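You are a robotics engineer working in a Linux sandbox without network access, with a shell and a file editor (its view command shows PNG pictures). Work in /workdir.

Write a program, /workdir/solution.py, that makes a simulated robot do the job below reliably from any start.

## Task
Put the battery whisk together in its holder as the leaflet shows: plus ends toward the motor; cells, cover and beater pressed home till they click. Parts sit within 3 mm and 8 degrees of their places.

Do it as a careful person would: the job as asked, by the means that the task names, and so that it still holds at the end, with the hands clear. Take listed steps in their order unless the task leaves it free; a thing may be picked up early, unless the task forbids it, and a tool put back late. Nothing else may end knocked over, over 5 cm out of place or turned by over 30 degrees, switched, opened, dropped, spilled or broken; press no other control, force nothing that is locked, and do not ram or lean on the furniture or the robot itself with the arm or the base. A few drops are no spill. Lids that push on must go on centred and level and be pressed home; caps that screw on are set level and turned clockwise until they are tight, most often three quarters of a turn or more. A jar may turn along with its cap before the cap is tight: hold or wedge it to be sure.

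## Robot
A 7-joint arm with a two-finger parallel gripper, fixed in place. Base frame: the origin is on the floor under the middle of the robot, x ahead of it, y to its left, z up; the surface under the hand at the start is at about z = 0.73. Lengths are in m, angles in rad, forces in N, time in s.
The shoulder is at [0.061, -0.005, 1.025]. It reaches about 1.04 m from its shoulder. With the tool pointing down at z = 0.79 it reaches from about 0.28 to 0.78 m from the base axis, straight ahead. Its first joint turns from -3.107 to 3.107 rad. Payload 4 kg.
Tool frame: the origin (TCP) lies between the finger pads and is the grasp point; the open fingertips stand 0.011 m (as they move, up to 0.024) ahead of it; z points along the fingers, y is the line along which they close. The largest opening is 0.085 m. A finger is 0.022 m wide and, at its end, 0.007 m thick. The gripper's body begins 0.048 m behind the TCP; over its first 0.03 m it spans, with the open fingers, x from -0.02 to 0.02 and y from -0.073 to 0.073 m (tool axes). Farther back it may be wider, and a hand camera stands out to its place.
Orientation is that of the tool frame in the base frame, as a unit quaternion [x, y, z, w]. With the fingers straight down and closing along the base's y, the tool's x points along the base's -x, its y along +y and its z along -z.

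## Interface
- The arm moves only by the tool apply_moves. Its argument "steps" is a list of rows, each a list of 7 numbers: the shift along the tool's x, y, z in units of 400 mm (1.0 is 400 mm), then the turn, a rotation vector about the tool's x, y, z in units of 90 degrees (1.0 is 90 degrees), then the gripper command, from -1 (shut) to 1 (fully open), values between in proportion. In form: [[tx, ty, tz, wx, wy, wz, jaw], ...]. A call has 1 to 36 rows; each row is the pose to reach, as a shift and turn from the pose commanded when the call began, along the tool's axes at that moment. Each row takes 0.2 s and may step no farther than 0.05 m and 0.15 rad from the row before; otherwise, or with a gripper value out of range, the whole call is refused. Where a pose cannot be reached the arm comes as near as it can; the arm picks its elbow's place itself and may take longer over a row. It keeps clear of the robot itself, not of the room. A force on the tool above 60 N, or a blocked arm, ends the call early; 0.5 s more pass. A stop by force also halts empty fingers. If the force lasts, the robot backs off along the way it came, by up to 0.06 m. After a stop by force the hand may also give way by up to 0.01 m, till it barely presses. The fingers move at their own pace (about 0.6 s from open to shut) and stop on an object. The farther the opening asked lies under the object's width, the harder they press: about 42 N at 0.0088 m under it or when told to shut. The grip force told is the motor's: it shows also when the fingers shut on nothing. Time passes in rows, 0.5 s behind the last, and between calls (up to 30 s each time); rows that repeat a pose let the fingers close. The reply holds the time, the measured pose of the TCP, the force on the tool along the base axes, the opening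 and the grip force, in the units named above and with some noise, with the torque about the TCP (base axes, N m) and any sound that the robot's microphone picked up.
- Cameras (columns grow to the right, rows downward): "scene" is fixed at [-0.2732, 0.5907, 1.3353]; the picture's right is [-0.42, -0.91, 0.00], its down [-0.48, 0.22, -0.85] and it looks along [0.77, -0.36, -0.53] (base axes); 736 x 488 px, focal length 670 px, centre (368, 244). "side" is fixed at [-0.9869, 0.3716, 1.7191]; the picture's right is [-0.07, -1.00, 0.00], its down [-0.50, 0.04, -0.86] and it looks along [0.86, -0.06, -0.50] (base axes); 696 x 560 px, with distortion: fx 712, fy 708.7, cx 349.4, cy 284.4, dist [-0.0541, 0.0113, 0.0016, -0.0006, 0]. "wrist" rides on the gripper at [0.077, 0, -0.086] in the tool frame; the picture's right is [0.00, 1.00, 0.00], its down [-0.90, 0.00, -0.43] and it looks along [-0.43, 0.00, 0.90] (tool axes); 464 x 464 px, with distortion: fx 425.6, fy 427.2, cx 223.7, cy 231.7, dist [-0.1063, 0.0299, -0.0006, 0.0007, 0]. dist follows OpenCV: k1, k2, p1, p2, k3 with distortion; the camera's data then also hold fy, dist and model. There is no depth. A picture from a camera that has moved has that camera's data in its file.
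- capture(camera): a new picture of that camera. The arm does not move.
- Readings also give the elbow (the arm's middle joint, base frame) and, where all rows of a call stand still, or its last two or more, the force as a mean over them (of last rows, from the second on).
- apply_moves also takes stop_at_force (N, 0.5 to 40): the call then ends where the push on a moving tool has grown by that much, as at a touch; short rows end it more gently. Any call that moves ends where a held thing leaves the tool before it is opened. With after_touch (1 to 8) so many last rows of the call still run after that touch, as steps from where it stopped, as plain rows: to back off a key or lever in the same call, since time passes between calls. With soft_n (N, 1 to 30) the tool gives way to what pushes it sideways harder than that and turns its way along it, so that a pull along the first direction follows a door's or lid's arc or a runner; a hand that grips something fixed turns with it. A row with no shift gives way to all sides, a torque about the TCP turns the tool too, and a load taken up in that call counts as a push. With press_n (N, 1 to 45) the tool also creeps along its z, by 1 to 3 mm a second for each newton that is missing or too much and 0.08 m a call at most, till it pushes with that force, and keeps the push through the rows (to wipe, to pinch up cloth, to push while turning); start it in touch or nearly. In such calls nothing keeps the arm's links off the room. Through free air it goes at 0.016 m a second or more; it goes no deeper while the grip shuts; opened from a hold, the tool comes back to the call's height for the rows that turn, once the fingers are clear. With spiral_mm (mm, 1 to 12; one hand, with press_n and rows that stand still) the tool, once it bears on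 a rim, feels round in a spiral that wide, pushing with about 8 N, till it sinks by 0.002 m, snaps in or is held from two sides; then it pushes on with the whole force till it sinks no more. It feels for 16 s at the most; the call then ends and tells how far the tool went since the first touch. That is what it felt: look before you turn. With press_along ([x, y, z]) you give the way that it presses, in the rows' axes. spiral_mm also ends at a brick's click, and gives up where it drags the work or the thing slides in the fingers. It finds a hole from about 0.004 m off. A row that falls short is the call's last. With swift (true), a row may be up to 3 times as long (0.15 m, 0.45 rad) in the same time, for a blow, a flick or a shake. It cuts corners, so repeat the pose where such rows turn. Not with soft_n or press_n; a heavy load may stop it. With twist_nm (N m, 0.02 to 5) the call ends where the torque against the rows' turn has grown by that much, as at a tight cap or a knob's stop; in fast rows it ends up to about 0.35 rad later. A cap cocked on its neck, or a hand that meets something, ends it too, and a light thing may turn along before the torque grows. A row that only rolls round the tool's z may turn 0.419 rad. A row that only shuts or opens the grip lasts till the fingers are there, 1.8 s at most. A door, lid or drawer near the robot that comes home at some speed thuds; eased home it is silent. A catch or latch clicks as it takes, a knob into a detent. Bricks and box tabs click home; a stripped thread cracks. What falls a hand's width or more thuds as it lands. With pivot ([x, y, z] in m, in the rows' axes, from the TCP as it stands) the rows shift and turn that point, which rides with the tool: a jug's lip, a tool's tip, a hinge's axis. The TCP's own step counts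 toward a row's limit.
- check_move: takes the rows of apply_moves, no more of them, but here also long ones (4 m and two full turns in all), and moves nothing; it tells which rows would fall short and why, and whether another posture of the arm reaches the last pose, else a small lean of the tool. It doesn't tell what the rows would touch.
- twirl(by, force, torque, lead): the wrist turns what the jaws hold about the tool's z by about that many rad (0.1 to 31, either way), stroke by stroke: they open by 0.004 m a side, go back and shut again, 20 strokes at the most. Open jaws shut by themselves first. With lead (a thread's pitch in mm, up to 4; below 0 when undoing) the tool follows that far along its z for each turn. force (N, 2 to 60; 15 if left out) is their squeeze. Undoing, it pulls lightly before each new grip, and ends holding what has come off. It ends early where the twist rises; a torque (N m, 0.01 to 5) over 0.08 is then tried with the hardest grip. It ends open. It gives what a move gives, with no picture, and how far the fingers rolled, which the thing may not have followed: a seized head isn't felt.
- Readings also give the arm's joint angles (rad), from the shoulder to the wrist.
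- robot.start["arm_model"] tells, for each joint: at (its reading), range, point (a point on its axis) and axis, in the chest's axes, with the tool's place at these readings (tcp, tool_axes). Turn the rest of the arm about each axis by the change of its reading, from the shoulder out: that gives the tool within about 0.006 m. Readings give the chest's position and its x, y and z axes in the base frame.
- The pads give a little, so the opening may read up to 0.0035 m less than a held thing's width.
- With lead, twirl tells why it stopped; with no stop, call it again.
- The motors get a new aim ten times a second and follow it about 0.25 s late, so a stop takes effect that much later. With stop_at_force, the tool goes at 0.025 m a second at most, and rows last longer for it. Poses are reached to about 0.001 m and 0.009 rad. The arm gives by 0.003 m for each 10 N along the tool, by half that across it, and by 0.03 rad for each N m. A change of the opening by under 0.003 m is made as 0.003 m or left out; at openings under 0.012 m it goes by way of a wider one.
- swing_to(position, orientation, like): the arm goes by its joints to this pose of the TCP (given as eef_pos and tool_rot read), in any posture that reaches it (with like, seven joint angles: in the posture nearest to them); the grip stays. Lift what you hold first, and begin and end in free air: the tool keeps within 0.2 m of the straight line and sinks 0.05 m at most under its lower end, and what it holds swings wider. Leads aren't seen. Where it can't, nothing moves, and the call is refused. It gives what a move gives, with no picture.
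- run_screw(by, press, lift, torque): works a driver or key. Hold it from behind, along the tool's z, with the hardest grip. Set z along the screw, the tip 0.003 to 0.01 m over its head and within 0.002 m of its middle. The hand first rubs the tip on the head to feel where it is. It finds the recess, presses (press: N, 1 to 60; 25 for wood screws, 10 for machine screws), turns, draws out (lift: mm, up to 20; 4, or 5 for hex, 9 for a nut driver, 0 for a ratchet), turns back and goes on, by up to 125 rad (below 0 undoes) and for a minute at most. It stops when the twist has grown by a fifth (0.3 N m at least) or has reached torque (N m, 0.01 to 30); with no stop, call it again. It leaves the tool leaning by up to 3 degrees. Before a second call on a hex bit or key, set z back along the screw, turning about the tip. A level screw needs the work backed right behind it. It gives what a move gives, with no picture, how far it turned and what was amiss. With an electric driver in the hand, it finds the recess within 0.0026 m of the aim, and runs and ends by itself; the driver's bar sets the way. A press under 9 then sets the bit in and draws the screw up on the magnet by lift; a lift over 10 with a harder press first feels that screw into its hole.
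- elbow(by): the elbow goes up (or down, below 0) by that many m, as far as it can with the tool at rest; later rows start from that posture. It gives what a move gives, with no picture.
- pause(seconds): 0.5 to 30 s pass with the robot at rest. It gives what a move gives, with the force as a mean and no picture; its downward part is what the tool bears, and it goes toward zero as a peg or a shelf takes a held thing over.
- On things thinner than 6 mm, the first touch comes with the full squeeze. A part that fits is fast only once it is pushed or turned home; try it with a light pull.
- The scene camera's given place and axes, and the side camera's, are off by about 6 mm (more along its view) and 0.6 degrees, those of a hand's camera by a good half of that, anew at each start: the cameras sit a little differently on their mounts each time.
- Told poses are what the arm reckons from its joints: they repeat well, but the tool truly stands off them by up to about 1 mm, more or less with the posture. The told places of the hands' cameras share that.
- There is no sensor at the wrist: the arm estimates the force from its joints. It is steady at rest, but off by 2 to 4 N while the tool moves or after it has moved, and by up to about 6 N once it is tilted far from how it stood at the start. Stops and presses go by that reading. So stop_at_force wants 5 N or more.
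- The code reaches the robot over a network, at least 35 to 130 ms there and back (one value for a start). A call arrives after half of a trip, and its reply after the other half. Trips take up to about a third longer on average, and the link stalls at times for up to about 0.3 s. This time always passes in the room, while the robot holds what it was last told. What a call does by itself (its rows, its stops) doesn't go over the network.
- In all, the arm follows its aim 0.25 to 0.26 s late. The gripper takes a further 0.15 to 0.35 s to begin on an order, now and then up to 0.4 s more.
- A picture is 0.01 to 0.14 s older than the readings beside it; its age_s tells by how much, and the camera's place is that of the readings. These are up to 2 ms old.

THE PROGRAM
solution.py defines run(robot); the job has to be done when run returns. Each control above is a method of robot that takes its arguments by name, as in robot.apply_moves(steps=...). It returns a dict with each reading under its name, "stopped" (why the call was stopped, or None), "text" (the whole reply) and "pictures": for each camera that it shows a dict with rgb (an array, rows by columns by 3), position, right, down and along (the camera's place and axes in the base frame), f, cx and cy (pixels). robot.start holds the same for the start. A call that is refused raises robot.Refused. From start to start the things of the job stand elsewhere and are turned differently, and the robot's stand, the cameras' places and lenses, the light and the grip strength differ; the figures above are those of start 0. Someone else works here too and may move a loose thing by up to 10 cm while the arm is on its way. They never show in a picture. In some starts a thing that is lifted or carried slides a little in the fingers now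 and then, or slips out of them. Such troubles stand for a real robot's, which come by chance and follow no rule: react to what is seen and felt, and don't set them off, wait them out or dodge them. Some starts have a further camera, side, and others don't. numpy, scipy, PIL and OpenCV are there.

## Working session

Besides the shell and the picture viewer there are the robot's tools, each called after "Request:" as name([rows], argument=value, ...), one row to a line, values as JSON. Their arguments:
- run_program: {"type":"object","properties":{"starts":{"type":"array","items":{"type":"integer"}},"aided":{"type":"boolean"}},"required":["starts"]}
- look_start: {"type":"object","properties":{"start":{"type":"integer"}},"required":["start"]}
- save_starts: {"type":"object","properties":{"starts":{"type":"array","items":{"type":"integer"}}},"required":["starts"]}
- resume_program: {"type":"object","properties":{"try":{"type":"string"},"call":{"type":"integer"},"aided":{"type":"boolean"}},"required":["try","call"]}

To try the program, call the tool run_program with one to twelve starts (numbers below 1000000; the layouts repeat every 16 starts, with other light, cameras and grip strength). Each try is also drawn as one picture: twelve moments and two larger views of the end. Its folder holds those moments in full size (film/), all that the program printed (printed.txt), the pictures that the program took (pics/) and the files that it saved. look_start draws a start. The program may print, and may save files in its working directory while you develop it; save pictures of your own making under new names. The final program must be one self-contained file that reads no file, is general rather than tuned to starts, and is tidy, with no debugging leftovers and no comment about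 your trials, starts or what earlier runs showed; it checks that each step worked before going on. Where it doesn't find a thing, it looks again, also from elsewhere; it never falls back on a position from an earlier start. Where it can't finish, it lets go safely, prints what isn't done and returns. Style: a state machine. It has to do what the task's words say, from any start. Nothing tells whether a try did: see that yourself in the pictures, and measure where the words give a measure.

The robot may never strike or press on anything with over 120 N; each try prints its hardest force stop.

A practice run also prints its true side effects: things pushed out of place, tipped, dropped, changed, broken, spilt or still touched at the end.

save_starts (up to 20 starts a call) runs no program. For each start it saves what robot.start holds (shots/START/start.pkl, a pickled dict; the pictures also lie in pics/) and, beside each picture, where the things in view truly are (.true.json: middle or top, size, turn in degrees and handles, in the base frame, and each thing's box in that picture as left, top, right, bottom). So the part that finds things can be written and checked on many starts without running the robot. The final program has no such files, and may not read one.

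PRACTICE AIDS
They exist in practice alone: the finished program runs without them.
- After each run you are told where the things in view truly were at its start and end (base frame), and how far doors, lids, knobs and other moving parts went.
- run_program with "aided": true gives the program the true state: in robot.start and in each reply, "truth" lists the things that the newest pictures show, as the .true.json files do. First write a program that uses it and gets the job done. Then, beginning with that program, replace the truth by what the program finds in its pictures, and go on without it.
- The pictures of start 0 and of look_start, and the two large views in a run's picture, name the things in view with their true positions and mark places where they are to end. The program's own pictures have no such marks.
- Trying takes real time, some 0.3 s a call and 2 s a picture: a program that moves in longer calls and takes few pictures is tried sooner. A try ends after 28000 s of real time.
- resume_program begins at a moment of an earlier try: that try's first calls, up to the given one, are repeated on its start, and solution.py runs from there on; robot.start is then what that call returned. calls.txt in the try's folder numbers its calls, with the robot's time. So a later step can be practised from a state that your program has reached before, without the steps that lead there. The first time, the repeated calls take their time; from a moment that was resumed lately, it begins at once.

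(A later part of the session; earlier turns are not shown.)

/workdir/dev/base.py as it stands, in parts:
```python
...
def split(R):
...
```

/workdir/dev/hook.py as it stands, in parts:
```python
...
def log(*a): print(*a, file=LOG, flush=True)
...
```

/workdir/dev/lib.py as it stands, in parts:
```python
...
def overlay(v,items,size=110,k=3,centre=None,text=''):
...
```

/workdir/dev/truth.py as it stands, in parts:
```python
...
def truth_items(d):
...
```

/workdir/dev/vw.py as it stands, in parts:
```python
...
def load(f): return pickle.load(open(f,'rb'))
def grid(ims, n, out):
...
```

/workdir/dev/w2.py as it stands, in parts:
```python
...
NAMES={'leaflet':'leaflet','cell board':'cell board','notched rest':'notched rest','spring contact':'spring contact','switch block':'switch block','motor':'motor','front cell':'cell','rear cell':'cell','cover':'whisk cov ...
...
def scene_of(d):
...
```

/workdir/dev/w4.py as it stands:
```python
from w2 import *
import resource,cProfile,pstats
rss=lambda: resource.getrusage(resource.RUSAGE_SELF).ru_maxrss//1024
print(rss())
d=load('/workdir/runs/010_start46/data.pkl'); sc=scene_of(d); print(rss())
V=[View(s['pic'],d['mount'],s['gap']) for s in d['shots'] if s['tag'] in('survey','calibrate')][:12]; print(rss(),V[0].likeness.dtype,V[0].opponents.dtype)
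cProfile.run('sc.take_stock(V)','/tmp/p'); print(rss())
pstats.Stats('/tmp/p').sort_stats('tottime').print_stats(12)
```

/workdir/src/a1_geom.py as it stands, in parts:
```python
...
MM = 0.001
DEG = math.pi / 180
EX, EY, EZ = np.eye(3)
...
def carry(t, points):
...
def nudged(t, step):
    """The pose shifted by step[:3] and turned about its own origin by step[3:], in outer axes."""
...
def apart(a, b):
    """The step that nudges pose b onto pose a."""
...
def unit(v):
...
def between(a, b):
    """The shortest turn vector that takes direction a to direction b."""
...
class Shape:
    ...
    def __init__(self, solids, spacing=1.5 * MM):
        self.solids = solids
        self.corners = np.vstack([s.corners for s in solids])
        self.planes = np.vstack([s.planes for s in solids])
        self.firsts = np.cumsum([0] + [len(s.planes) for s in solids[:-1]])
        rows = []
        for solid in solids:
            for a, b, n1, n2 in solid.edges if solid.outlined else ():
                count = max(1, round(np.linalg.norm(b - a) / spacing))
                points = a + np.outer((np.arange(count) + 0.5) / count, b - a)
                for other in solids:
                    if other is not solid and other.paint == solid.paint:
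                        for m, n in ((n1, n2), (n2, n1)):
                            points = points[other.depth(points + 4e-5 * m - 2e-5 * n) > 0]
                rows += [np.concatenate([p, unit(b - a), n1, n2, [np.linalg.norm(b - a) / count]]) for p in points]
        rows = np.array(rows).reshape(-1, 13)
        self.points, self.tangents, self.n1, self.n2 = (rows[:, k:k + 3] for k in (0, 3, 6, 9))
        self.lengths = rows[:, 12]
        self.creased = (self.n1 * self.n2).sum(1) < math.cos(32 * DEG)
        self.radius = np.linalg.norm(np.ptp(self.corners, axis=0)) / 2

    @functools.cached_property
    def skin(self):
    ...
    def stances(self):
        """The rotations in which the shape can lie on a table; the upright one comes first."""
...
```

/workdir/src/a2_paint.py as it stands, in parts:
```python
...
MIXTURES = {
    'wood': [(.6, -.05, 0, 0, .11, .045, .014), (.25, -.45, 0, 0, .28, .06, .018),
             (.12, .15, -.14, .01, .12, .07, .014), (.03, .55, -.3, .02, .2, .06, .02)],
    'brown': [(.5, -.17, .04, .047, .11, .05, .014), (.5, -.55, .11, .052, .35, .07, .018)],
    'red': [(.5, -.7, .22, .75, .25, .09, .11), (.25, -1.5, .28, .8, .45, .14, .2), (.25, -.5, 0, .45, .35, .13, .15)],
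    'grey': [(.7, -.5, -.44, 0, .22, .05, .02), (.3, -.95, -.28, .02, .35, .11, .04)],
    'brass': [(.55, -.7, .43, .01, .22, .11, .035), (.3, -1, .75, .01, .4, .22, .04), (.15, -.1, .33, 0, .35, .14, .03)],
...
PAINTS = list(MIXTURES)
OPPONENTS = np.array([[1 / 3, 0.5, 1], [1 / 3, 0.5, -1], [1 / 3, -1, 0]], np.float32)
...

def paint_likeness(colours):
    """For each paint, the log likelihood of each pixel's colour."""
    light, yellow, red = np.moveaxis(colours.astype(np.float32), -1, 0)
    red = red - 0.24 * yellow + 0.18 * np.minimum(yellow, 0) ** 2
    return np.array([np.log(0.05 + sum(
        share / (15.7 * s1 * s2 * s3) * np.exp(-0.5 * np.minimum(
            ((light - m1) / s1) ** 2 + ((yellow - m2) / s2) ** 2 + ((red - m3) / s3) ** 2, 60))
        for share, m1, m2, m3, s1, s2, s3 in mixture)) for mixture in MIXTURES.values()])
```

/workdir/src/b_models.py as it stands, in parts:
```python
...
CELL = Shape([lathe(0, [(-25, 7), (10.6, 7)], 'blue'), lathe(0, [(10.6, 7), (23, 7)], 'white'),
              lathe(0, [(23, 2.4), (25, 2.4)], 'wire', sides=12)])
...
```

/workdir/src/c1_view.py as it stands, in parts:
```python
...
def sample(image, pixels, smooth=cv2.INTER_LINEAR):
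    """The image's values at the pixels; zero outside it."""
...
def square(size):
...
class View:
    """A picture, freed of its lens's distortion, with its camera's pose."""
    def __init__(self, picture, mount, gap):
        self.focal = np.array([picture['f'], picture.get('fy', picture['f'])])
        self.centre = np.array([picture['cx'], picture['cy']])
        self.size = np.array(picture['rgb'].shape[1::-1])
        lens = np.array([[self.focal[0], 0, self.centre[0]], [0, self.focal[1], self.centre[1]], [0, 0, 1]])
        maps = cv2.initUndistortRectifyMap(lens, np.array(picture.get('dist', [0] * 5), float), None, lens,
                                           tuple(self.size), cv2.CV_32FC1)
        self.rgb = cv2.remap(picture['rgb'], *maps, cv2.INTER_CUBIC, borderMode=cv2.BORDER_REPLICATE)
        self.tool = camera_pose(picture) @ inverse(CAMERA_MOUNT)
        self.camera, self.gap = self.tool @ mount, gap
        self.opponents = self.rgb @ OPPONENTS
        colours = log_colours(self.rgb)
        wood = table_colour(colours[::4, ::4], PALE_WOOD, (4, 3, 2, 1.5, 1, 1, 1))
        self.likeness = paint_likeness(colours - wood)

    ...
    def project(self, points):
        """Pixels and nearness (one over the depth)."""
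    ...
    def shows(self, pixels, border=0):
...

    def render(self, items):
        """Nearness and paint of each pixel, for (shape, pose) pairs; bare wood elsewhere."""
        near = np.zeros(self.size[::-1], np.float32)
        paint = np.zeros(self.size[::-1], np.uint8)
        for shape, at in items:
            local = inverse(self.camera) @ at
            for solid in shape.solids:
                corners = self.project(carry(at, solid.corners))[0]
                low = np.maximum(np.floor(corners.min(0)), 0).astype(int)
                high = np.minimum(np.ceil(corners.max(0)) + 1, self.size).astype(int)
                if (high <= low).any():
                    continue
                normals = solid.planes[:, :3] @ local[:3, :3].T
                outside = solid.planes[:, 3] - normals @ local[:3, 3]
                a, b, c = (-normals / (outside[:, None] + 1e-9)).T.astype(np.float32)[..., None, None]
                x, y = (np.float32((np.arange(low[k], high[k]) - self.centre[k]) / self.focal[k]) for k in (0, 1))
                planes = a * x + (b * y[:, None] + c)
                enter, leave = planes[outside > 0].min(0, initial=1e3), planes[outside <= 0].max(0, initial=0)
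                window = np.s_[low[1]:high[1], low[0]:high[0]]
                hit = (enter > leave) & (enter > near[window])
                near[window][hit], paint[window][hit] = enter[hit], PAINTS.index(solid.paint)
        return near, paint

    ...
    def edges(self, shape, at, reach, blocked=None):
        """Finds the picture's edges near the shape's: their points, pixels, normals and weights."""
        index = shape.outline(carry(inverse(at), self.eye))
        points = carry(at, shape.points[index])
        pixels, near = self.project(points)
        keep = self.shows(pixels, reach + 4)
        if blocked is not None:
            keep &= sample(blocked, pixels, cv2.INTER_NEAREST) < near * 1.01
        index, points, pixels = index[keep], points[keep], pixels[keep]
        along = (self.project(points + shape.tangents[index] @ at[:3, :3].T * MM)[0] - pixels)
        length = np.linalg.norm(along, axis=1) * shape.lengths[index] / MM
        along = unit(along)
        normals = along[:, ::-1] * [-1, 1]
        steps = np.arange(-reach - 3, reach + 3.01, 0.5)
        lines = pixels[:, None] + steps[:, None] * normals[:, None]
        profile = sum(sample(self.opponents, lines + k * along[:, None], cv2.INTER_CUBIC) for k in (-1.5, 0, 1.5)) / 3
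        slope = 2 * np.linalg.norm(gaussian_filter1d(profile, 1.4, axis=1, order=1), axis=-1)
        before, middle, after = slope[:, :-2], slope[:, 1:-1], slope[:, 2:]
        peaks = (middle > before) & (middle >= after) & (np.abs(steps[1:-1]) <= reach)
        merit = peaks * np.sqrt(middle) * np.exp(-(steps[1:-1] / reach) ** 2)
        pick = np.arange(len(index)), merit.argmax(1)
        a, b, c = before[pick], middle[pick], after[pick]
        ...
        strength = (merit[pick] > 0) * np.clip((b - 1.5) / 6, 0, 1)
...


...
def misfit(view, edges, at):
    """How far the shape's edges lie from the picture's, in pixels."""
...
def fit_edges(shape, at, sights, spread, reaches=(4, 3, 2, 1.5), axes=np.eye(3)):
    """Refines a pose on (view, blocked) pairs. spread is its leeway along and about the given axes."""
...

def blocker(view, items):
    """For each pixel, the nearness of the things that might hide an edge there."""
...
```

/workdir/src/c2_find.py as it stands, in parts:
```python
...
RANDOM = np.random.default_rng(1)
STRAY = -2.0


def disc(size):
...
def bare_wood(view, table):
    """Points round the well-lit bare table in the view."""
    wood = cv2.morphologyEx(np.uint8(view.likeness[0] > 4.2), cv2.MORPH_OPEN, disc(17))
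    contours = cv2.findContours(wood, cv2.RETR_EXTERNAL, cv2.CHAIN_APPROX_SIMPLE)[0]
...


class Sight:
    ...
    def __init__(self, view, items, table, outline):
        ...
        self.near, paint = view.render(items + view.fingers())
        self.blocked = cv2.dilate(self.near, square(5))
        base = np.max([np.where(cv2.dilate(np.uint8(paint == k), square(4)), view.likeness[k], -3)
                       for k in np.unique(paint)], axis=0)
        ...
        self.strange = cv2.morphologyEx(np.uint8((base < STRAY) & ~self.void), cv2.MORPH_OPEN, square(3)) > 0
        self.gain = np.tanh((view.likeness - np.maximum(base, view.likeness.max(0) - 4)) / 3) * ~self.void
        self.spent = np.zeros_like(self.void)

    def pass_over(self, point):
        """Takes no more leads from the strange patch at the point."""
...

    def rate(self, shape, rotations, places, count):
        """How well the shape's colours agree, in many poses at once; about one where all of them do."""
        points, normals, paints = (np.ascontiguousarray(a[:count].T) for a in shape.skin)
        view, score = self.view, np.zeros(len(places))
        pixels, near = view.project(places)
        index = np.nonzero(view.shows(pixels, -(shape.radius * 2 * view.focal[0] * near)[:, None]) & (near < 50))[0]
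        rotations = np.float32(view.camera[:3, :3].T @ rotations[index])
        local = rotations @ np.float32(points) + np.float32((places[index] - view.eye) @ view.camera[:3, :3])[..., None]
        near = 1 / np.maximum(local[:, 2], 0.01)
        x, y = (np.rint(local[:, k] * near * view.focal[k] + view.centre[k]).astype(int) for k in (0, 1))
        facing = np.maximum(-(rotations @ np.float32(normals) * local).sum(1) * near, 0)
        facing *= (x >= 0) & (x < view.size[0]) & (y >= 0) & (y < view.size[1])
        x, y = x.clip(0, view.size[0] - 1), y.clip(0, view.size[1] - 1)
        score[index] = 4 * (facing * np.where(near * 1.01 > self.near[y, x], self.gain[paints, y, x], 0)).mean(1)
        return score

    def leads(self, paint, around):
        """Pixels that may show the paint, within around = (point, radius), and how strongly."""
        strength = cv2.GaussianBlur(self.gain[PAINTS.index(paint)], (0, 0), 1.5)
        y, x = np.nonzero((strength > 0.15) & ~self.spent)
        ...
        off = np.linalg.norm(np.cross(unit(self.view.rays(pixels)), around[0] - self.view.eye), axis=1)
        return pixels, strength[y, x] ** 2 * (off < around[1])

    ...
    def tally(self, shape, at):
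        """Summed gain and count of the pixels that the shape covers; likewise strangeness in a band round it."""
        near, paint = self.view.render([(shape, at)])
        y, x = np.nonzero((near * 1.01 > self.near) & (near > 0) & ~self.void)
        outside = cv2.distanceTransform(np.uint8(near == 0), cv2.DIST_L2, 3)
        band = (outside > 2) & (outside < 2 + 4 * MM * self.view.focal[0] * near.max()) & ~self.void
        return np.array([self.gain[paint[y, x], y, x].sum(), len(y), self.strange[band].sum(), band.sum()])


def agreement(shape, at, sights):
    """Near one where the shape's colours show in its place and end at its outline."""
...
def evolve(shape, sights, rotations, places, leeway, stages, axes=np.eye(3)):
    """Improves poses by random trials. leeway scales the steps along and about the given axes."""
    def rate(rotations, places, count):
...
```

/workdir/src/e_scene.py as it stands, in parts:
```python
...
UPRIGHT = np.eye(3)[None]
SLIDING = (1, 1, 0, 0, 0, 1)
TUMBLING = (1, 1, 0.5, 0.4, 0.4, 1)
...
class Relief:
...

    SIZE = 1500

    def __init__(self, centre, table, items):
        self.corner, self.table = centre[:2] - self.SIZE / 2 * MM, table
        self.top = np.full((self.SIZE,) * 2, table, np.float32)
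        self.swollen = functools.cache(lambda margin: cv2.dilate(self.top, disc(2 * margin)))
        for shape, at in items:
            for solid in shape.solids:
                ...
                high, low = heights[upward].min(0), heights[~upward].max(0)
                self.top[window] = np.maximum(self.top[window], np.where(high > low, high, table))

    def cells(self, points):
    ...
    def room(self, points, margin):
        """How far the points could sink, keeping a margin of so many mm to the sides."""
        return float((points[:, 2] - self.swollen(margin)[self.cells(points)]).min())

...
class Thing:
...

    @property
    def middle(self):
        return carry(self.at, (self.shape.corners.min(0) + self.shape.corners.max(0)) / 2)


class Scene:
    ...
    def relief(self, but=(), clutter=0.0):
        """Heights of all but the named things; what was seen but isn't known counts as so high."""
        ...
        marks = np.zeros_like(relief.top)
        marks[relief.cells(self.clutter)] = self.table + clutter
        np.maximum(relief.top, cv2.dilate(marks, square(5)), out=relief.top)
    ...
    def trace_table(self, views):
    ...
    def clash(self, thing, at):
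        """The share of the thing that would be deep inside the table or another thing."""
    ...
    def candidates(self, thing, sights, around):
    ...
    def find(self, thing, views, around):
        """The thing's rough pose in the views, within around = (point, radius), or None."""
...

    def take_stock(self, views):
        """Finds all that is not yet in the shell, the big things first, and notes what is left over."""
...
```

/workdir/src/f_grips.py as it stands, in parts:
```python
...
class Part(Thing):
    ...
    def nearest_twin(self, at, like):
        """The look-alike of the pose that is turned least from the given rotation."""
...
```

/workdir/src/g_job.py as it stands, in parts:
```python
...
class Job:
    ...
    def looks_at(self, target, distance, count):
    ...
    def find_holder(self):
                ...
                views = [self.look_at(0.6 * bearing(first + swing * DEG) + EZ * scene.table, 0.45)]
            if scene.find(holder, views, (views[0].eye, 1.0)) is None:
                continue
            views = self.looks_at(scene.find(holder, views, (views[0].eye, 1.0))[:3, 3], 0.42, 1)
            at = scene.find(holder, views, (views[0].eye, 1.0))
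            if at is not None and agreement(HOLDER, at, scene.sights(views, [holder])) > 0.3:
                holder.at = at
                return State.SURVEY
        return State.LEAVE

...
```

```bash
cd /workdir && ./py - <<'EOF'
s=open('src/a2_paint.py').read()
s=s.replace("'grey': [(.7, -.5, -.44, 0, .22, .05, .02), (.3, -.95, -.28, .02, .35, .11, .04)],","'grey': [(.6, -.5, -.44, 0, .22, .05, .02), (.4, -1.1, -.33, .02, .45, .11, .035)],")
a=s.index("def paint_likeness")
s=s[:a]+'''def paint_likeness(colours):
    """For each paint, the log likelihood of each pixel's colour, in tenths."""
    light, yellow, red = cv2.split(colours.astype(np.float32))
    red = red - 0.24 * yellow + 0.18 * np.minimum(yellow, 0) ** 2
    return np.array([np.int8(10 * np.log(0.05 + sum(
        share / (15.7 * s1 * s2 * s3) * np.exp(-0.5 * np.minimum(
            ((light - m1) / s1) ** 2 + ((yellow - m2) / s2) ** 2 + ((red - m3) / s3) ** 2, 60))
        for share, m1, m2, m3, s1, s2, s3 in mixture))) for mixture in MIXTURES.values()])
'''
open('src/a2_paint.py','w').write(s)
s=open('src/c1_view.py').read()
s=s.replace("        self.opponents = self.rgb @ OPPONENTS\n","")
s=s.replace("        profile = sum(sample(self.opponents, lines + k * along[:, None], cv2.INTER_CUBIC) for k in (-1.5, 0, 1.5)) / 3",
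"        image = cv2.transform(np.float32(self.rgb), OPPONENTS.T)\n        profile = sum(sample(image, lines + k * along[:, None], cv2.INTER_CUBIC) for k in (-1.5, 0, 1.5)) / 3")
open('src/c1_view.py','w').write(s)
s=open('src/c2_find.py').read()
s=s.replace("STRAY = -2.0\n","STRAY = -20\nSQUASH = np.int8(100 * np.tanh(np.arange(256).astype(np.int8) / 30))\n")
s=s.replace("view.likeness[0] > 4.2","view.likeness[0] > 42").replace("view.likeness[k], -3)","view.likeness[k], np.int8(-30))")
s=s.replace("        self.gain = np.tanh((view.likeness - np.maximum(base, view.likeness.max(0) - 4)) / 3) * ~self.void\n",
"        self.gain = SQUASH[(view.likeness - np.maximum(base, view.likeness.max(0) - 40)).view(np.uint8)] * ~self.void\n")
a=s.index("    def rate(self, shape"); b=s.index("    def leads(")
s=s[:a]+'''    def rate(self, shape, rotations, places, count):
        """How well the shape's colours agree, in many poses at once; about one where all of them do."""
        view, score = self.view, np.zeros(len(places))
        index = np.nonzero(view.may_show(shape, places))[0]
        points, normals, paints = (np.ascontiguousarray(a[:count].T) for a in shape.skin)
        rotations = np.float32(view.camera[:3, :3].T @ rotations[index])
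        local = rotations @ np.float32(points) + np.float32((places[index] - view.eye) @ view.camera[:3, :3])[..., None]
        near = 1 / np.maximum(local[:, 2], 0.01)
        x, y = (np.int32(local[:, k] * near * float(view.focal[k]) + float(view.centre[k] + 0.5)) for k in (0, 1))
        width, height = view.size.tolist()
        cell = (y * width + x).clip(0, width * height - 1)
        facing = np.maximum(-(rotations @ np.float32(normals) * local).sum(1) * near, 0)
        facing *= (x >= 0) & (x < width) & (y >= 0) & (y < height) & (near * 1.01 > self.near.take(cell))
        score[index] = (facing * self.gain.take(cell + np.int32(paints) * width * height)).mean(1) / 25
        return score

'''+s[b:]
s=s.replace("cv2.GaussianBlur(self.gain[PAINTS.index(paint)], (0, 0), 1.5)","cv2.GaussianBlur(self.gain[PAINTS.index(paint)] * np.float32(0.01), (0, 0), 1.5)")
s=s.replace("strength[y, x] ** 2 * (off < around[1])","np.float64(strength[y, x]) ** 2 * (off < around[1])")
s=s.replace('''        near, paint = self.view.render([(shape, at)])
        y, x''','''        if not self.view.may_show(shape, at[:3, 3]):
            return np.zeros(4)
        near, paint = self.view.render([(shape, at)])
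        y, x''')
s=s.replace("self.gain[paint[y, x], y, x].sum(), len(y)","self.gain[paint[y, x], y, x].sum() / 100, len(y)")
s=s.replace("        self.blocked = cv2.dilate(self.near, square(5))\n","")
s=s.replace('''    def pass_over(''','''    @property
    def blocked(self):
        return cv2.dilate(self.near, square(5))

    def pass_over(''')
open('src/c2_find.py','w').write(s)
s=open('src/c1_view.py').read()
s=s.replace('''    def render(self''','''    def may_show(self, shape, places):
        pixels, near = self.project(places)
        return self.shows(pixels, -shape.extent * self.focal[0] * near[..., None]) & (near < 50)

    def render(self''')
open('src/c1_view.py','w').write(s)
s=open('src/a1_geom.py').read()
s=s.replace("        self.radius = np.linalg.norm(np.ptp(self.corners, axis=0)) / 2\n","        self.radius = np.linalg.norm(np.ptp(self.corners, axis=0)) / 2\n        self.extent = np.linalg.norm(self.corners, axis=1).max()\n")
open('src/a1_geom.py','w').write(s)
s=open('src/e_scene.py').read()
s=s.replace("        self.swollen = functools.cache(lambda margin: cv2.dilate(self.top, disc(2 * margin)))\n","        self.swollen = {}\n")
s=s.replace('''        return float((points[:, 2] - self.swollen(margin)[self.cells(points)]).min())''','''        if margin not in self.swollen:
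            self.swollen[margin] = cv2.dilate(self.top, disc(2 * margin))
        return float(points[:, 2].min() if not len(points) else
                     (points[:, 2] - self.table - self.swollen[margin][self.cells(points)] * self.UNIT).min())''').replace("float(points[:, 2].min() if not len(points) else\n                     (points","float((points")
s=s.replace("    SIZE = 1500\n","    SIZE, UNIT = 1400, 0.05 * MM\n").replace("np.full((self.SIZE,) * 2, table, np.float32)","np.zeros((self.SIZE,) * 2, np.int16)")
s=s.replace("self.top[window] = np.maximum(self.top[window], np.where(high > low, high, table))","self.top[window] = np.maximum(self.top[window], np.where(high > low, high - table, 0) / self.UNIT)")
s=s.replace("marks[relief.cells(self.clutter)] = self.table + clutter","marks[relief.cells(self.clutter)] = clutter / relief.UNIT")
open('src/e_scene.py','w').write(s)
s=open('src/g_job.py').read()
s=s.replace('''            if scene.find(holder, views, (views[0].eye, 1.0)) is None:
                continue
            views = self.looks_at(scene.find(holder, views, (views[0].eye, 1.0))[:3, 3], 0.42, 1)
''','''            at = scene.find(holder, views, (views[0].eye, 1.0))
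            if at is None:
                continue
            views = self.looks_at(at[:3, 3], 0.42, 1)
''')
open('src/g_job.py','w').write(s)
EOF
./py dev/w4.py | cut -c1-150 | grep -v '^$' | head -14; ./py dev/w2.py '01[02]_start[34][26801]' 2>&1 | tail -8
```

```text
84
102
t41 12s 2407 leafle 6/0.70; cell b 2/0.78; notche 2/0.72; spring 2/0.66; switch 2/0.65; motor 3/0.48; front  4/0.74; rear c 3/0.76; cover 2/0.69; beater 3/0.46
Traceback (most recent call last):
  File "/workdir/dev/w2.py", line 11, in <module>
    d=load(run+'/data.pkl')
  File "/workdir/dev/vw.py", line 2, in load
    def load(f): return pickle.load(open(f,'rb'))
                                    ~~~~^^^^^^^^
FileNotFoundError: [Errno 2] No such file or directory: '/workdir/runs/012_start42/data.pkl'Traceback (most recent call last):
  File "/workdir/dev/w4.py", line 6, in <module>
    V=[View(s['pic'],d['mount'],s['gap']) for s in d['shots'] if s['tag'] in('survey','calibrate')][:12]; print(rss(),V[0].likeness.dtype,V[0].opponents.dtype)
                                                                                                                                          ^^^^^^^^^^^^^^
AttributeError: 'View' object has no attribute 'opponents'
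```

```bash
cd /workdir && rm -rf runs/012_start3[34579] runs/012_start4[2345] runs/010_start44 && sed -i 's/,V\[0\].opponents.dtype//' dev/w4.py && ./py dev/w4.py | cut -c1-150 | grep -v '^$' | sed -n 3,6p; ./py - <<'EOF'
s=open('src/c1_view.py').read()
s=s.replace('''def blocker(''','''def edge_agreement(shape, at, sights):
    """The share of the shape's edges that show where they should in the (view, blocked) pairs."""
    found = [(view, view.edges(shape, at, 1.5, blocked)) for view, blocked in sights]
    hits = sum((e.share * e.strength) @ np.exp(-(misfit(view, e, at) / 0.8) ** 2) for view, e in found)
    return hits / (sum(e.share.sum() for _, e in found) + 3)


def blocker(''')
open('src/c1_view.py','w').write(s)
s=open('src/e_scene.py').read()
s=s.replace('''    def take_stock(''','''    def inspect(self, part, views, around):
        """The part's exact pose in close views, or None unless every one of them shows it there."""
        shape, sights = part.shape, self.sights(views, [part])
        found = self.candidates(part, sights, around)
        if not found:
            return None
        rotations = np.concatenate([[at[:3, :3] for at in found], found[0][:3, :3] @ QUARTER_TURNS])
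        places = np.array([at[:3, 3] for at in found] + [found[0][:3, 3]] * len(QUARTER_TURNS))
        found = evolve(shape, sights, rotations, places, TUMBLING, [(36, 40, 1.5, 300), (16, 40, 0.7, 600)])
        pairs = [(sight.view, sight.blocked) for sight in sights]
        fits = []
        for at in [at for score, at in found if score > 0.7 * found[0][0]]:
            at = fit_edges(shape, at, pairs, [2 * MM] * 3 + [2 * MM / shape.radius] * 3)
            for at, bonus in [(at, 0)] + [(rested, 0.04) for rested in self.rested(part, at, pairs)]:
                merit = agreement(shape, at, sights) + 2 * edge_agreement(shape, at, pairs) - 3 * self.clash(part, at)
                fits.append((merit + bonus, at))
        self.fits = sorted(fits, key=lambda fit: -fit[0])
        merit, at = max(fits, key=lambda fit: fit[0], default=(0, None))
        if merit > 0.8 and all(agreement(shape, at, [sight]) > 0.15 or sight.tally(shape, at)[1] < 100 for sight in sights):
            return at
        return None

    def rested(self, part, at, pairs):
        """The pose fitted anew as lying flat, if it nearly does."""
        up = at[2, :3]
        ups = [unit(up * [0, 1, 1])] if part.round else part.shape.stances[:, 2]
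        up = max(ups, key=lambda candidate: candidate @ up)
        swing = between(at[:3, :3] @ up, EZ)
        if np.linalg.norm(swing) > 3 * MM / part.shape.radius:
            return []
        at = nudged(at, np.r_[0, 0, 0, swing])
        return [fit_edges(part.shape, at, pairs, [1 * MM] * 3 + [1e-5, 1e-5, 1 * MM / part.shape.radius], (2, 1.5))]

    def take_stock(''')
s=s.replace("SLIDING = ","QUARTER_TURNS = Rotation.create_group('O').as_matrix()\nSLIDING = ")
open('src/e_scene.py','w').write(s)
EOF
cat > dev/w5.py <<'EOF'
from w2 import *
def true_pose_err(d,p,at):
    """angle between fitted and truth-derived pose, modulo twins"""
    best=None
    for n,sh,T in truth_items(d):
        if n==NAMES[p.name] and np.linalg.norm(T[:3,3]-at[:3,3])<0.03:
            e=apart(p.nearest_twin(at,T[:3,:3]),T); return e
    return np.full(6,np.nan)
if __name__=='__main__':
  ims=[]
  for run in sorted(glob.glob('/workdir/runs/'+sys.argv[1])):
    d=load(run+'/data.pkl'); sc=scene_of(d)
    for t in sc.props+sc.parts: t.at=d['things'][t.name]
    sc.trace_table([View(s['pic'],d['mount'],s['gap']) for s in d['shots'] if s['tag']=='survey'])
    for p in sc.parts:
        V=[View(s['pic'],d['mount'],s['gap']) for s in d['shots'] if s['tag']=='choose' and s['part']==p.name]
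        if not V or (len(sys.argv)>2 and not p.name.startswith(sys.argv[2])): continue
        t0=time.time(); at=sc.inspect(p,V,(p.middle,0.03+p.shape.radius))
        m,a=sc.fits[0]; e=true_pose_err(d,p,a)
        rival=[(m2,np.linalg.norm(apart(p.nearest_twin(a2,a[:3,:3]),a)[3:])/DEG) for m2,a2 in sc.fits]; rival=[r for r in rival if r[1]>25]+[(0,0)]
        S=sc.sights(V,[p])
        print(run[-2:],'%-14s'%p.name,at is not None,'merit %.2f ag %.2f rival %.2f@%3.0f'%(m,agreement(p.shape,a,S),*rival[0]),(e[:3]*1000).round(1),(e[3:]/DEG).round(0),'z0 %.1f'%((carry(a,p.shape.corners)[:,2].min()-sc.table)*1000),'%.1fs'%(time.time()-t0))
        if p.shape.radius<0.04: ims+=[overlay(v,[(p.shape,a)],120 if p.shape is CELL else 80,2 if p.shape is CELL else 3,text=run[-2:]) for v in V]
  grid(ims,10,'o')
EOF
./py dev/w5.py '01[02]_*'
```

```text
159 int8
256
Sun Dec 27 16:57:45 2026    /tmp/p
         564900 function calls in 9.881 seconds
32 switch block   True merit 1.25 ag 0.54 rival 1.07@ 49 [nan nan nan] [nan nan nan] z0 0.3 0.5s
32 motor          True merit 1.71 ag 0.58 rival 1.61@ 82 [ 0.8  1.4 -0.8] [ -0.   0. -11.] z0 -1.0 0.5s
32 front cell     True merit 1.97 ag 0.75 rival 0.00@  0 [-0.5  0.4  0.2] [ 0. -0. -1.] z0 -0.0 0.4s
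32 rear cell      True merit 2.02 ag 0.78 rival 0.00@  0 [-1.8 -1.3 -0.4] [-0.  0. -1.] z0 -0.5 0.4s
32 cover          True merit 2.11 ag 0.76 rival 2.11@180 [-0.5 -0.6 -1.3] [ 0. -1. -0.] z0 -1.7 0.5s
32 beater         False merit 0.56 ag 0.45 rival -0.02@163 [nan nan nan] [nan nan nan] z0 -1.3 0.6s
36 spring contact True merit 1.88 ag 0.70 rival 1.85@180 [ 1.2  0.3 -0.3] [  77. -163.   -0.] z0 0.2 0.4s
36 switch block   True merit 1.99 ag 0.58 rival 0.00@  0 [0.9 0.5 0.6] [-0.  0. -0.] z0 1.1 0.3s
36 motor          True merit 1.78 ag 0.61 rival 1.66@ 79 [-0.6  2.   0.3] [ -2.  -3. -11.] z0 0.3 0.5s
36 front cell     True merit 1.95 ag 0.77 rival 0.00@  0 [ 1.4  1.2 -0.5] [ 1.  0. -0.] z0 -0.4 0.5s
36 rear cell      True merit 1.92 ag 0.78 rival 0.00@  0 [nan nan nan] [nan nan nan] z0 0.6 0.4s
36 cover          True merit 2.23 ag 0.71 rival 2.07@180 [ 0.8  0.  -0.6] [ 0. -1. -0.] z0 -1.5 0.6s
36 beater         False merit 0.51 ag 0.18 rival -0.38@165 [nan nan nan] [nan nan nan] z0 -0.2 0.6s
46 motor          True merit 1.71 ag 0.58 rival 1.69@ 90 [ 0.4 -1.  -1.3] [ -1.  -8. -10.] z0 -1.4 0.6s
46 front cell     True merit 2.15 ag 0.77 rival 0.00@  0 [-1.5  0.4 -1.4] [ 0.  0. -0.] z0 -0.0 0.5s
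46 rear cell      True merit 1.76 ag 0.71 rival 0.00@  0 [nan nan nan] [nan nan nan] z0 0.9 0.4s
46 cover          True merit 2.18 ag 0.77 rival 2.07@180 [-0.8 -0.5 -1.4] [-1. -3. -0.] z0 -1.0 0.6s
46 beater         True merit 2.23 ag 0.74 rival 0.00@  0 [-1.1 -1.3 -2. ] [-0. -0. -1.] z0 9.7 0.5s
38 spring contact True merit 2.10 ag 0.69 rival 2.05@180 [ 0.4 -0.4 -0. ] [-0. -0. -0.] z0 0.1 0.4s
38 switch block   True merit 2.15 ag 0.61 rival 0.00@  0 [ 1.  -0.1  0.9] [-0. -0. -0.] z0 1.1 0.3s
38 motor          True merit 1.85 ag 0.68 rival 1.79@ 78 [ 3.1  0.3 -0.6] [-34.  74.  -9.] z0 -2.8 0.6s
38 front cell     True merit 2.05 ag 0.73 rival 0.00@  0 [ 1.4 -0.6 -0.5] [ 0.  0. -1.] z0 -0.3 0.4s
38 rear cell      True merit 2.06 ag 0.75 rival 0.00@  0 [ 0.7  0.6 -0.5] [ 0. -0. -0.] z0 -0.3 0.4s
38 cover          True merit 2.25 ag 0.77 rival 2.15@180 [ 1.4 -0.3 -1.4] [ 0.  0. -0.] z0 -1.2 0.6s
38 beater         True merit 2.02 ag 0.65 rival 0.00@  0 [ 1.7 -1.7 -5. ] [-3. -2. -0.] z0 10.8 0.4s
40 spring contact True merit 1.93 ag 0.69 rival 1.88@180 [-0.9  0.  -0.7] [   7. -180.   -0.] z0 -0.1 0.4s
40 switch block   False merit 0.36 ag 0.09 rival 0.34@ 90 [nan nan nan] [nan nan nan] z0 -2.6 0.6s
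40 motor          True merit 1.65 ag 0.63 rival 1.65@ 89 [-0.7  2.7 -0.9] [-79.  22.  -9.] z0 -2.6 0.6s
40 front cell     True merit 1.85 ag 0.76 rival 0.00@  0 [-0.6  1.3 -0.8] [ 0. -0. -0.] z0 -0.1 0.5s
40 rear cell      True merit 1.98 ag 0.76 rival 0.00@  0 [nan nan nan] [nan nan nan] z0 -0.6 0.4s
40 cover          True merit 1.99 ag 0.73 rival 1.95@180 [-1.1  1.  -1.4] [ 2.  3. -0.] z0 -1.6 0.5s
40 beater         True merit 2.05 ag 0.63 rival 0.00@  0 [ 0.  -1.  -1.7] [-2. -2.  0.] z0 13.5 0.5s
41 spring contact True merit 2.01 ag 0.75 rival 1.99@180 [-0.7  0.4 -0.4] [-0.  0. -0.] z0 -0.1 0.4s
41 switch block   True merit 2.21 ag 0.60 rival 0.00@  0 [-1.4  0.4  0.5] [0. 0. 0.] z0 0.8 0.3s
41 motor          False merit 2.21 ag -1.34 rival 2.20@180 [nan nan nan] [nan nan nan] z0 0.3 0.1s
41 front cell     True merit 2.10 ag 0.76 rival 0.00@  0 [-1.9  0.8 -0.1] [0. 0. 0.] z0 0.2 0.5s
41 rear cell      True merit 2.07 ag 0.79 rival 0.00@  0 [-1.6  0.3 -0.8] [-0.  0. -0.] z0 -0.4 0.4s
41 cover          True merit 2.32 ag 0.78 rival 2.15@180 [-0.4 -0.3 -1. ] [ 0.  0. -0.] z0 -0.6 0.6s
```

```bash
cd /workdir && wc -l src/*.py dev/*.py | tail -60 && cat src/a1_geom.py src/a2_paint.py
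```

```text
   196 src/a1_geom.py
    50 src/a2_paint.py
   121 src/b_models.py
   156 src/c1_view.py
   157 src/c2_find.py
    42 src/c3_calib.py
   133 src/d_arm.py
   186 src/e_scene.py
   161 src/f_grips.py
   153 src/g_job.py
    63 dev/base.py
    32 dev/e1.py
    27 dev/e2.py
    31 dev/e3.py
    31 dev/e4.py
    62 dev/e5.py
    80 dev/e6.py
    45 dev/e7.py
    39 dev/hook.py
    19 dev/kin.py
    14 dev/lib.py
     8 dev/sheet.py
     7 dev/show.py
    28 dev/t1.py
    20 dev/t2.py
    35 dev/t3.py
    71 dev/t4.py
    15 dev/t5.py
    42 dev/t6.py
    26 dev/t7.py
    26 dev/t8.py
    20 dev/t9.py
    20 dev/truth.py
    12 dev/u1.py
    26 dev/u2.py
    41 dev/u3.py
    13 dev/u4.py
     8 dev/u5.py
    34 dev/v0.py
     9 dev/vw.py
    21 dev/w1.py
    23 dev/w2.py
    11 dev/w3.py
     8 dev/w4.py
    24 dev/w5.py
     8 dev/x1.py
    12 dev/x2.py
  2366 total
import enum
import functools
import math
from collections import namedtuple

import cv2
import numpy as np
from scipy.ndimage import gaussian_filter1d
from scipy.spatial import ConvexHull
from scipy.spatial.transform import Rotation

MM = 0.001
DEG = math.pi / 180
EX, EY, EZ = np.eye(3)


# ---------------------------------------------------------------- rigid poses

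def turn(vector):
    return cv2.Rodrigues(np.asarray(vector, float))[0]


def turn_vector(rotation):
    return Rotation.from_matrix(rotation).as_rotvec()


def pose(place=(0, 0, 0), rotation=np.eye(3)):
    out = np.eye(4)
    out[:3, :3], out[:3, 3] = rotation, place
    return out


def spin(vector):
    return pose(rotation=turn(vector))


def inverse(t):
    return pose(-t[:3, :3].T @ t[:3, 3], t[:3, :3].T)


def carry(t, points):
    return np.asarray(points, float) @ t[:3, :3].T + t[:3, 3]


def shifted(t, by):
    return pose(t[:3, 3] + by, t[:3, :3])


def nudged(t, step):
    """The pose shifted by step[:3] and turned about its own origin by step[3:], in outer axes."""
    return pose(t[:3, 3] + step[:3], turn(step[3:6]) @ t[:3, :3])


def apart(a, b):
    """The step that nudges pose b onto pose a."""
    return np.concatenate([a[:3, 3] - b[:3, 3], turn_vector(a[:3, :3] @ b[:3, :3].T)])


def unit(v):
    return v / np.maximum(np.linalg.norm(v, axis=-1, keepdims=True), 1e-12)


def wrap(angle):
    return (angle + math.pi) % (2 * math.pi) - math.pi


def heading(v):
    return math.atan2(v[1], v[0])


def bearing(angle):
    return np.array([math.cos(angle), math.sin(angle), 0.0])


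def between(a, b):
    """The shortest turn vector that takes direction a to direction b."""
    axis = np.cross(a, b)
    sine = np.linalg.norm(axis)
    return (axis / sine if sine > 1e-9 else EX) * math.atan2(sine, np.dot(a, b))


def pointing_down(yaw, lean=(0, 0, 0)):
    x = bearing(yaw)
    return turn(lean) @ np.column_stack([x, np.cross(-EZ, x), -EZ])


def yaw_and_lean(rotation):
    lean = between(-EZ, rotation[:, 2])
    return heading(turn(-lean) @ rotation[:, 0]), lean


# --------------------------------------------------------------------- shapes

class Solid:
    """A convex solid, given by its corners in mm."""

    def __init__(self, corners, paint, outlined=True):
        self.corners = np.asarray(corners, float) * MM
        self.paint, self.outlined = paint, outlined
        hull = ConvexHull(self.corners)
        self.triangles, self.normals = self.corners[hull.simplices], hull.equations[:, :3]
        keep = np.unique(np.round(hull.equations, 6) + 0.0, axis=0, return_index=True)[1]
        self.planes = hull.equations[keep]
        self.edges = []
        for i, neighbours in enumerate(hull.neighbors):
            for k, j in enumerate(neighbours):
                if i < j and self.normals[i] @ self.normals[j] < 0.9999:
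                    a, b = np.delete(self.triangles[i], k, axis=0)
                    self.edges.append((a, b, self.normals[i], self.normals[j]))

    def depth(self, points):
        """How far the points lie outside (below zero: inside)."""
        return (points @ self.planes[:, :3].T + self.planes[:, 3]).max(-1)


def box(xs, ys, zs, paint, outlined=True):
    return Solid([(x, y, z) for x in xs for y in ys for z in zs], paint, outlined)


def lathe(axis, profile, paint, centre=(0, 0, 0), outlined=True, sides=24):
    """A round solid about the given axis; profile lists (place along it, radius)."""
    angles = np.arange(sides) * 2 * math.pi / sides
    corners = [np.roll([s, r * math.cos(a), r * math.sin(a)], axis) + centre for s, r in profile for a in angles]
    return Solid(corners, paint, outlined)


class Shape:
    """Convex solids, with sample points along their edges and on their faces."""

    def __init__(self, solids, spacing=1.5 * MM):
        self.solids = solids
        self.corners = np.vstack([s.corners for s in solids])
        self.planes = np.vstack([s.planes for s in solids])
        self.firsts = np.cumsum([0] + [len(s.planes) for s in solids[:-1]])
        rows = []
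        for solid in solids:
            for a, b, n1, n2 in solid.edges if solid.outlined else ():
                count = max(1, round(np.linalg.norm(b - a) / spacing))
                points = a + np.outer((np.arange(count) + 0.5) / count, b - a)
                for other in solids:
                    if other is not solid and other.paint == solid.paint:
                        for m, n in ((n1, n2), (n2, n1)):
                            points = points[other.depth(points + 4e-5 * m - 2e-5 * n) > 0]
                rows += [np.concatenate([p, unit(b - a), n1, n2, [np.linalg.norm(b - a) / count]]) for p in points]
        rows = np.array(rows).reshape(-1, 13)
        self.points, self.tangents, self.n1, self.n2 = (rows[:, k:k + 3] for k in (0, 3, 6, 9))
        self.lengths = rows[:, 12]
        self.creased = (self.n1 * self.n2).sum(1) < math.cos(32 * DEG)
        self.radius = np.linalg.norm(np.ptp(self.corners, axis=0)) / 2
        self.extent = np.linalg.norm(self.corners, axis=1).max()

    def skin(self):
        """Points strewn evenly over the open faces, in mixed order, with their normals and paints."""
        triangles = np.vstack([s.triangles for s in self.solids])
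        normals = np.vstack([s.normals for s in self.solids])
        paints = np.concatenate([[PAINTS.index(s.paint)] * len(s.normals) for s in self.solids])
        a, b, c = triangles.transpose(1, 0, 2)
        areas = np.cumsum(np.linalg.norm(np.cross(b - a, c - a), axis=1))
        k = np.arange(2000)
        face = np.searchsorted(areas, k * 0.6180340 % 1 * areas[-1])
        s, t = np.sqrt(k * 0.7548777 % 1)[:, None], (k * 0.5698403 % 1)[:, None]
        points = a[face] * (1 - s) + s * (b[face] * (1 - t) + c[face] * t)
        bare = np.all([self.depth(points + d * MM * normals[face]) > 0 for d in (0.2, 2, 5)], axis=0)
        return points[bare], normals[face][bare], paints[face][bare]

    def stances(self):
        """The rotations in which the shape can lie on a table; the upright one comes first."""
        hull = ConvexHull(self.corners)
        ups = [EZ]
        for plane in hull.equations:
            foot = -plane[3] * plane[:3]
            if (hull.equations[:, :3] @ foot + hull.equations[:, 3]).max() < 0.1 * MM:
                ups += [-plane[:3]] if (np.array(ups) @ -plane[:3]).max() < math.cos(20 * DEG) else []
        return np.array([turn(between(up, EZ)) for up in ups])

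    def depth(self, points):
        heights = points @ self.planes[:, :3].T + self.planes[:, 3]
        return np.maximum.reduceat(heights, self.firsts, axis=-1).min(-1)

    def hides(self, points, eye, swell=-5e-5):
        """Whether the shape stands between each point and the eye."""
        height = points @ self.planes[:, :3].T + self.planes[:, 3] - swell
        slope = (eye - points) @ self.planes[:, :3].T
        t = -height / np.where(np.abs(slope) < 1e-12, 1e-12, slope)
        enter = np.maximum.reduceat(np.where(slope < 0, t, 0), self.firsts, axis=1)
        leave = np.minimum.reduceat(np.where(slope >= 0, t, 1), self.firsts, axis=1)
        return (np.maximum(enter, 0) < np.minimum(leave, 1)).any(1)

    def outline(self, eye):
        """Indices of the edge points that show from the eye."""
        ray = eye - self.points
        front1, front2 = (ray * self.n1).sum(1) > 0, (ray * self.n2).sum(1) > 0
        index = np.nonzero(np.where(self.creased, front1 | front2, front1 != front2))[0]
        return index[~self.hides(self.points[index], eye)]


# -------------------------------------------------------------------- colours
# A colour is told against the table's as (light, yellow, red), on a log scale.
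# Each paint is a mixture; a row holds a share, a middle and a spread.

MIXTURES = {
    'wood': [(.6, -.05, 0, 0, .11, .045, .014), (.25, -.45, 0, 0, .28, .06, .018),
             (.12, .15, -.14, .01, .12, .07, .014), (.03, .55, -.3, .02, .2, .06, .02)],
    'brown': [(.5, -.17, .04, .047, .11, .05, .014), (.5, -.55, .11, .052, .35, .07, .018)],
    'red': [(.5, -.7, .22, .75, .25, .09, .11), (.25, -1.5, .28, .8, .45, .14, .2), (.25, -.5, 0, .45, .35, .13, .15)],
    'grey': [(.6, -.5, -.44, 0, .22, .05, .02), (.4, -1.1, -.33, .02, .45, .11, .035)],
    'brass': [(.55, -.7, .43, .01, .22, .11, .035), (.3, -1, .75, .01, .4, .22, .04), (.15, -.1, .33, 0, .35, .14, .03)],
    'white': [(.6, .13, -.38, .02, .17, .06, .02), (.3, -.4, -.28, .01, .27, .12, .02), (.1, 0, -.28, .12, .3, .08, .1)],
    'steel': [(.3, -.42, -.17, .01, .18, .11, .018), (.45, -.33, -.43, .01, .22, .05, .018),
              (.25, .35, -.37, .02, .25, .05, .02)],
    'black': [(.55, -1.1, -.38, .02, .27, .07, .025), (.35, -1.25, -.13, .01, .33, .12, .03),
              (.1, -2, -.15, .15, .4, .16, .2)],
    'blue': [(.5, -.75, -.87, -.01, .25, .17, .04), (.3, -.15, -.58, .01, .25, .1, .025),
             (.2, -1, -.55, .01, .25, .14, .03)],
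    'wire': [(.6, -.4, -.18, .01, .28, .12, .02), (.4, -.05, -.33, .02, .3, .07, .02)],
    'paper': [(.8, .12, -.32, .015, .13, .04, .016), (.2, -.3, -.28, .03, .3, .09, .04)],
    'hand': [(.7, -1.35, -.27, .01, .3, .13, .04), (.3, -.8, -.28, .02, .45, .13, .025)],
}
PAINTS = list(MIXTURES)
OPPONENTS = np.array([[1 / 3, 0.5, 1], [1 / 3, 0.5, -1], [1 / 3, -1, 0]], np.float32)
PALE_WOOD = np.array([4.9, 0.37, 0.06])


def log_colours(rgb):
    return np.log(cv2.GaussianBlur(rgb.astype(np.float32), (0, 0), 0.8) + 10) @ OPPONENTS


def table_colour(colours, guess, widths):
    """The commonest colour near the guess, found with ever narrower windows."""
    colours = colours.reshape(-1, 3)
    for width in widths:
        weights = np.exp(-0.5 * (((colours - guess) / (width * np.array([0.2, 0.05, 0.015]))) ** 2).sum(1))
        guess = (weights @ colours + 20 * guess) / (weights.sum() + 20)
    return guess


def paint_likeness(colours):
    """For each paint, the log likelihood of each pixel's colour, in tenths."""
    light, yellow, red = cv2.split(colours.astype(np.float32))
    red = red - 0.24 * yellow + 0.18 * np.minimum(yellow, 0) ** 2
    return np.array([np.int8(10 * np.log(0.05 + sum(
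        share / (15.7 * s1 * s2 * s3) * np.exp(-0.5 * np.minimum(
            ((light - m1) / s1) ** 2 + ((yellow - m2) / s2) ** 2 + ((red - m3) / s3) ** 2, 60))
        for share, m1, m2, m3, s1, s2, s3 in mixture))) for mixture in MIXTURES.values()])
```

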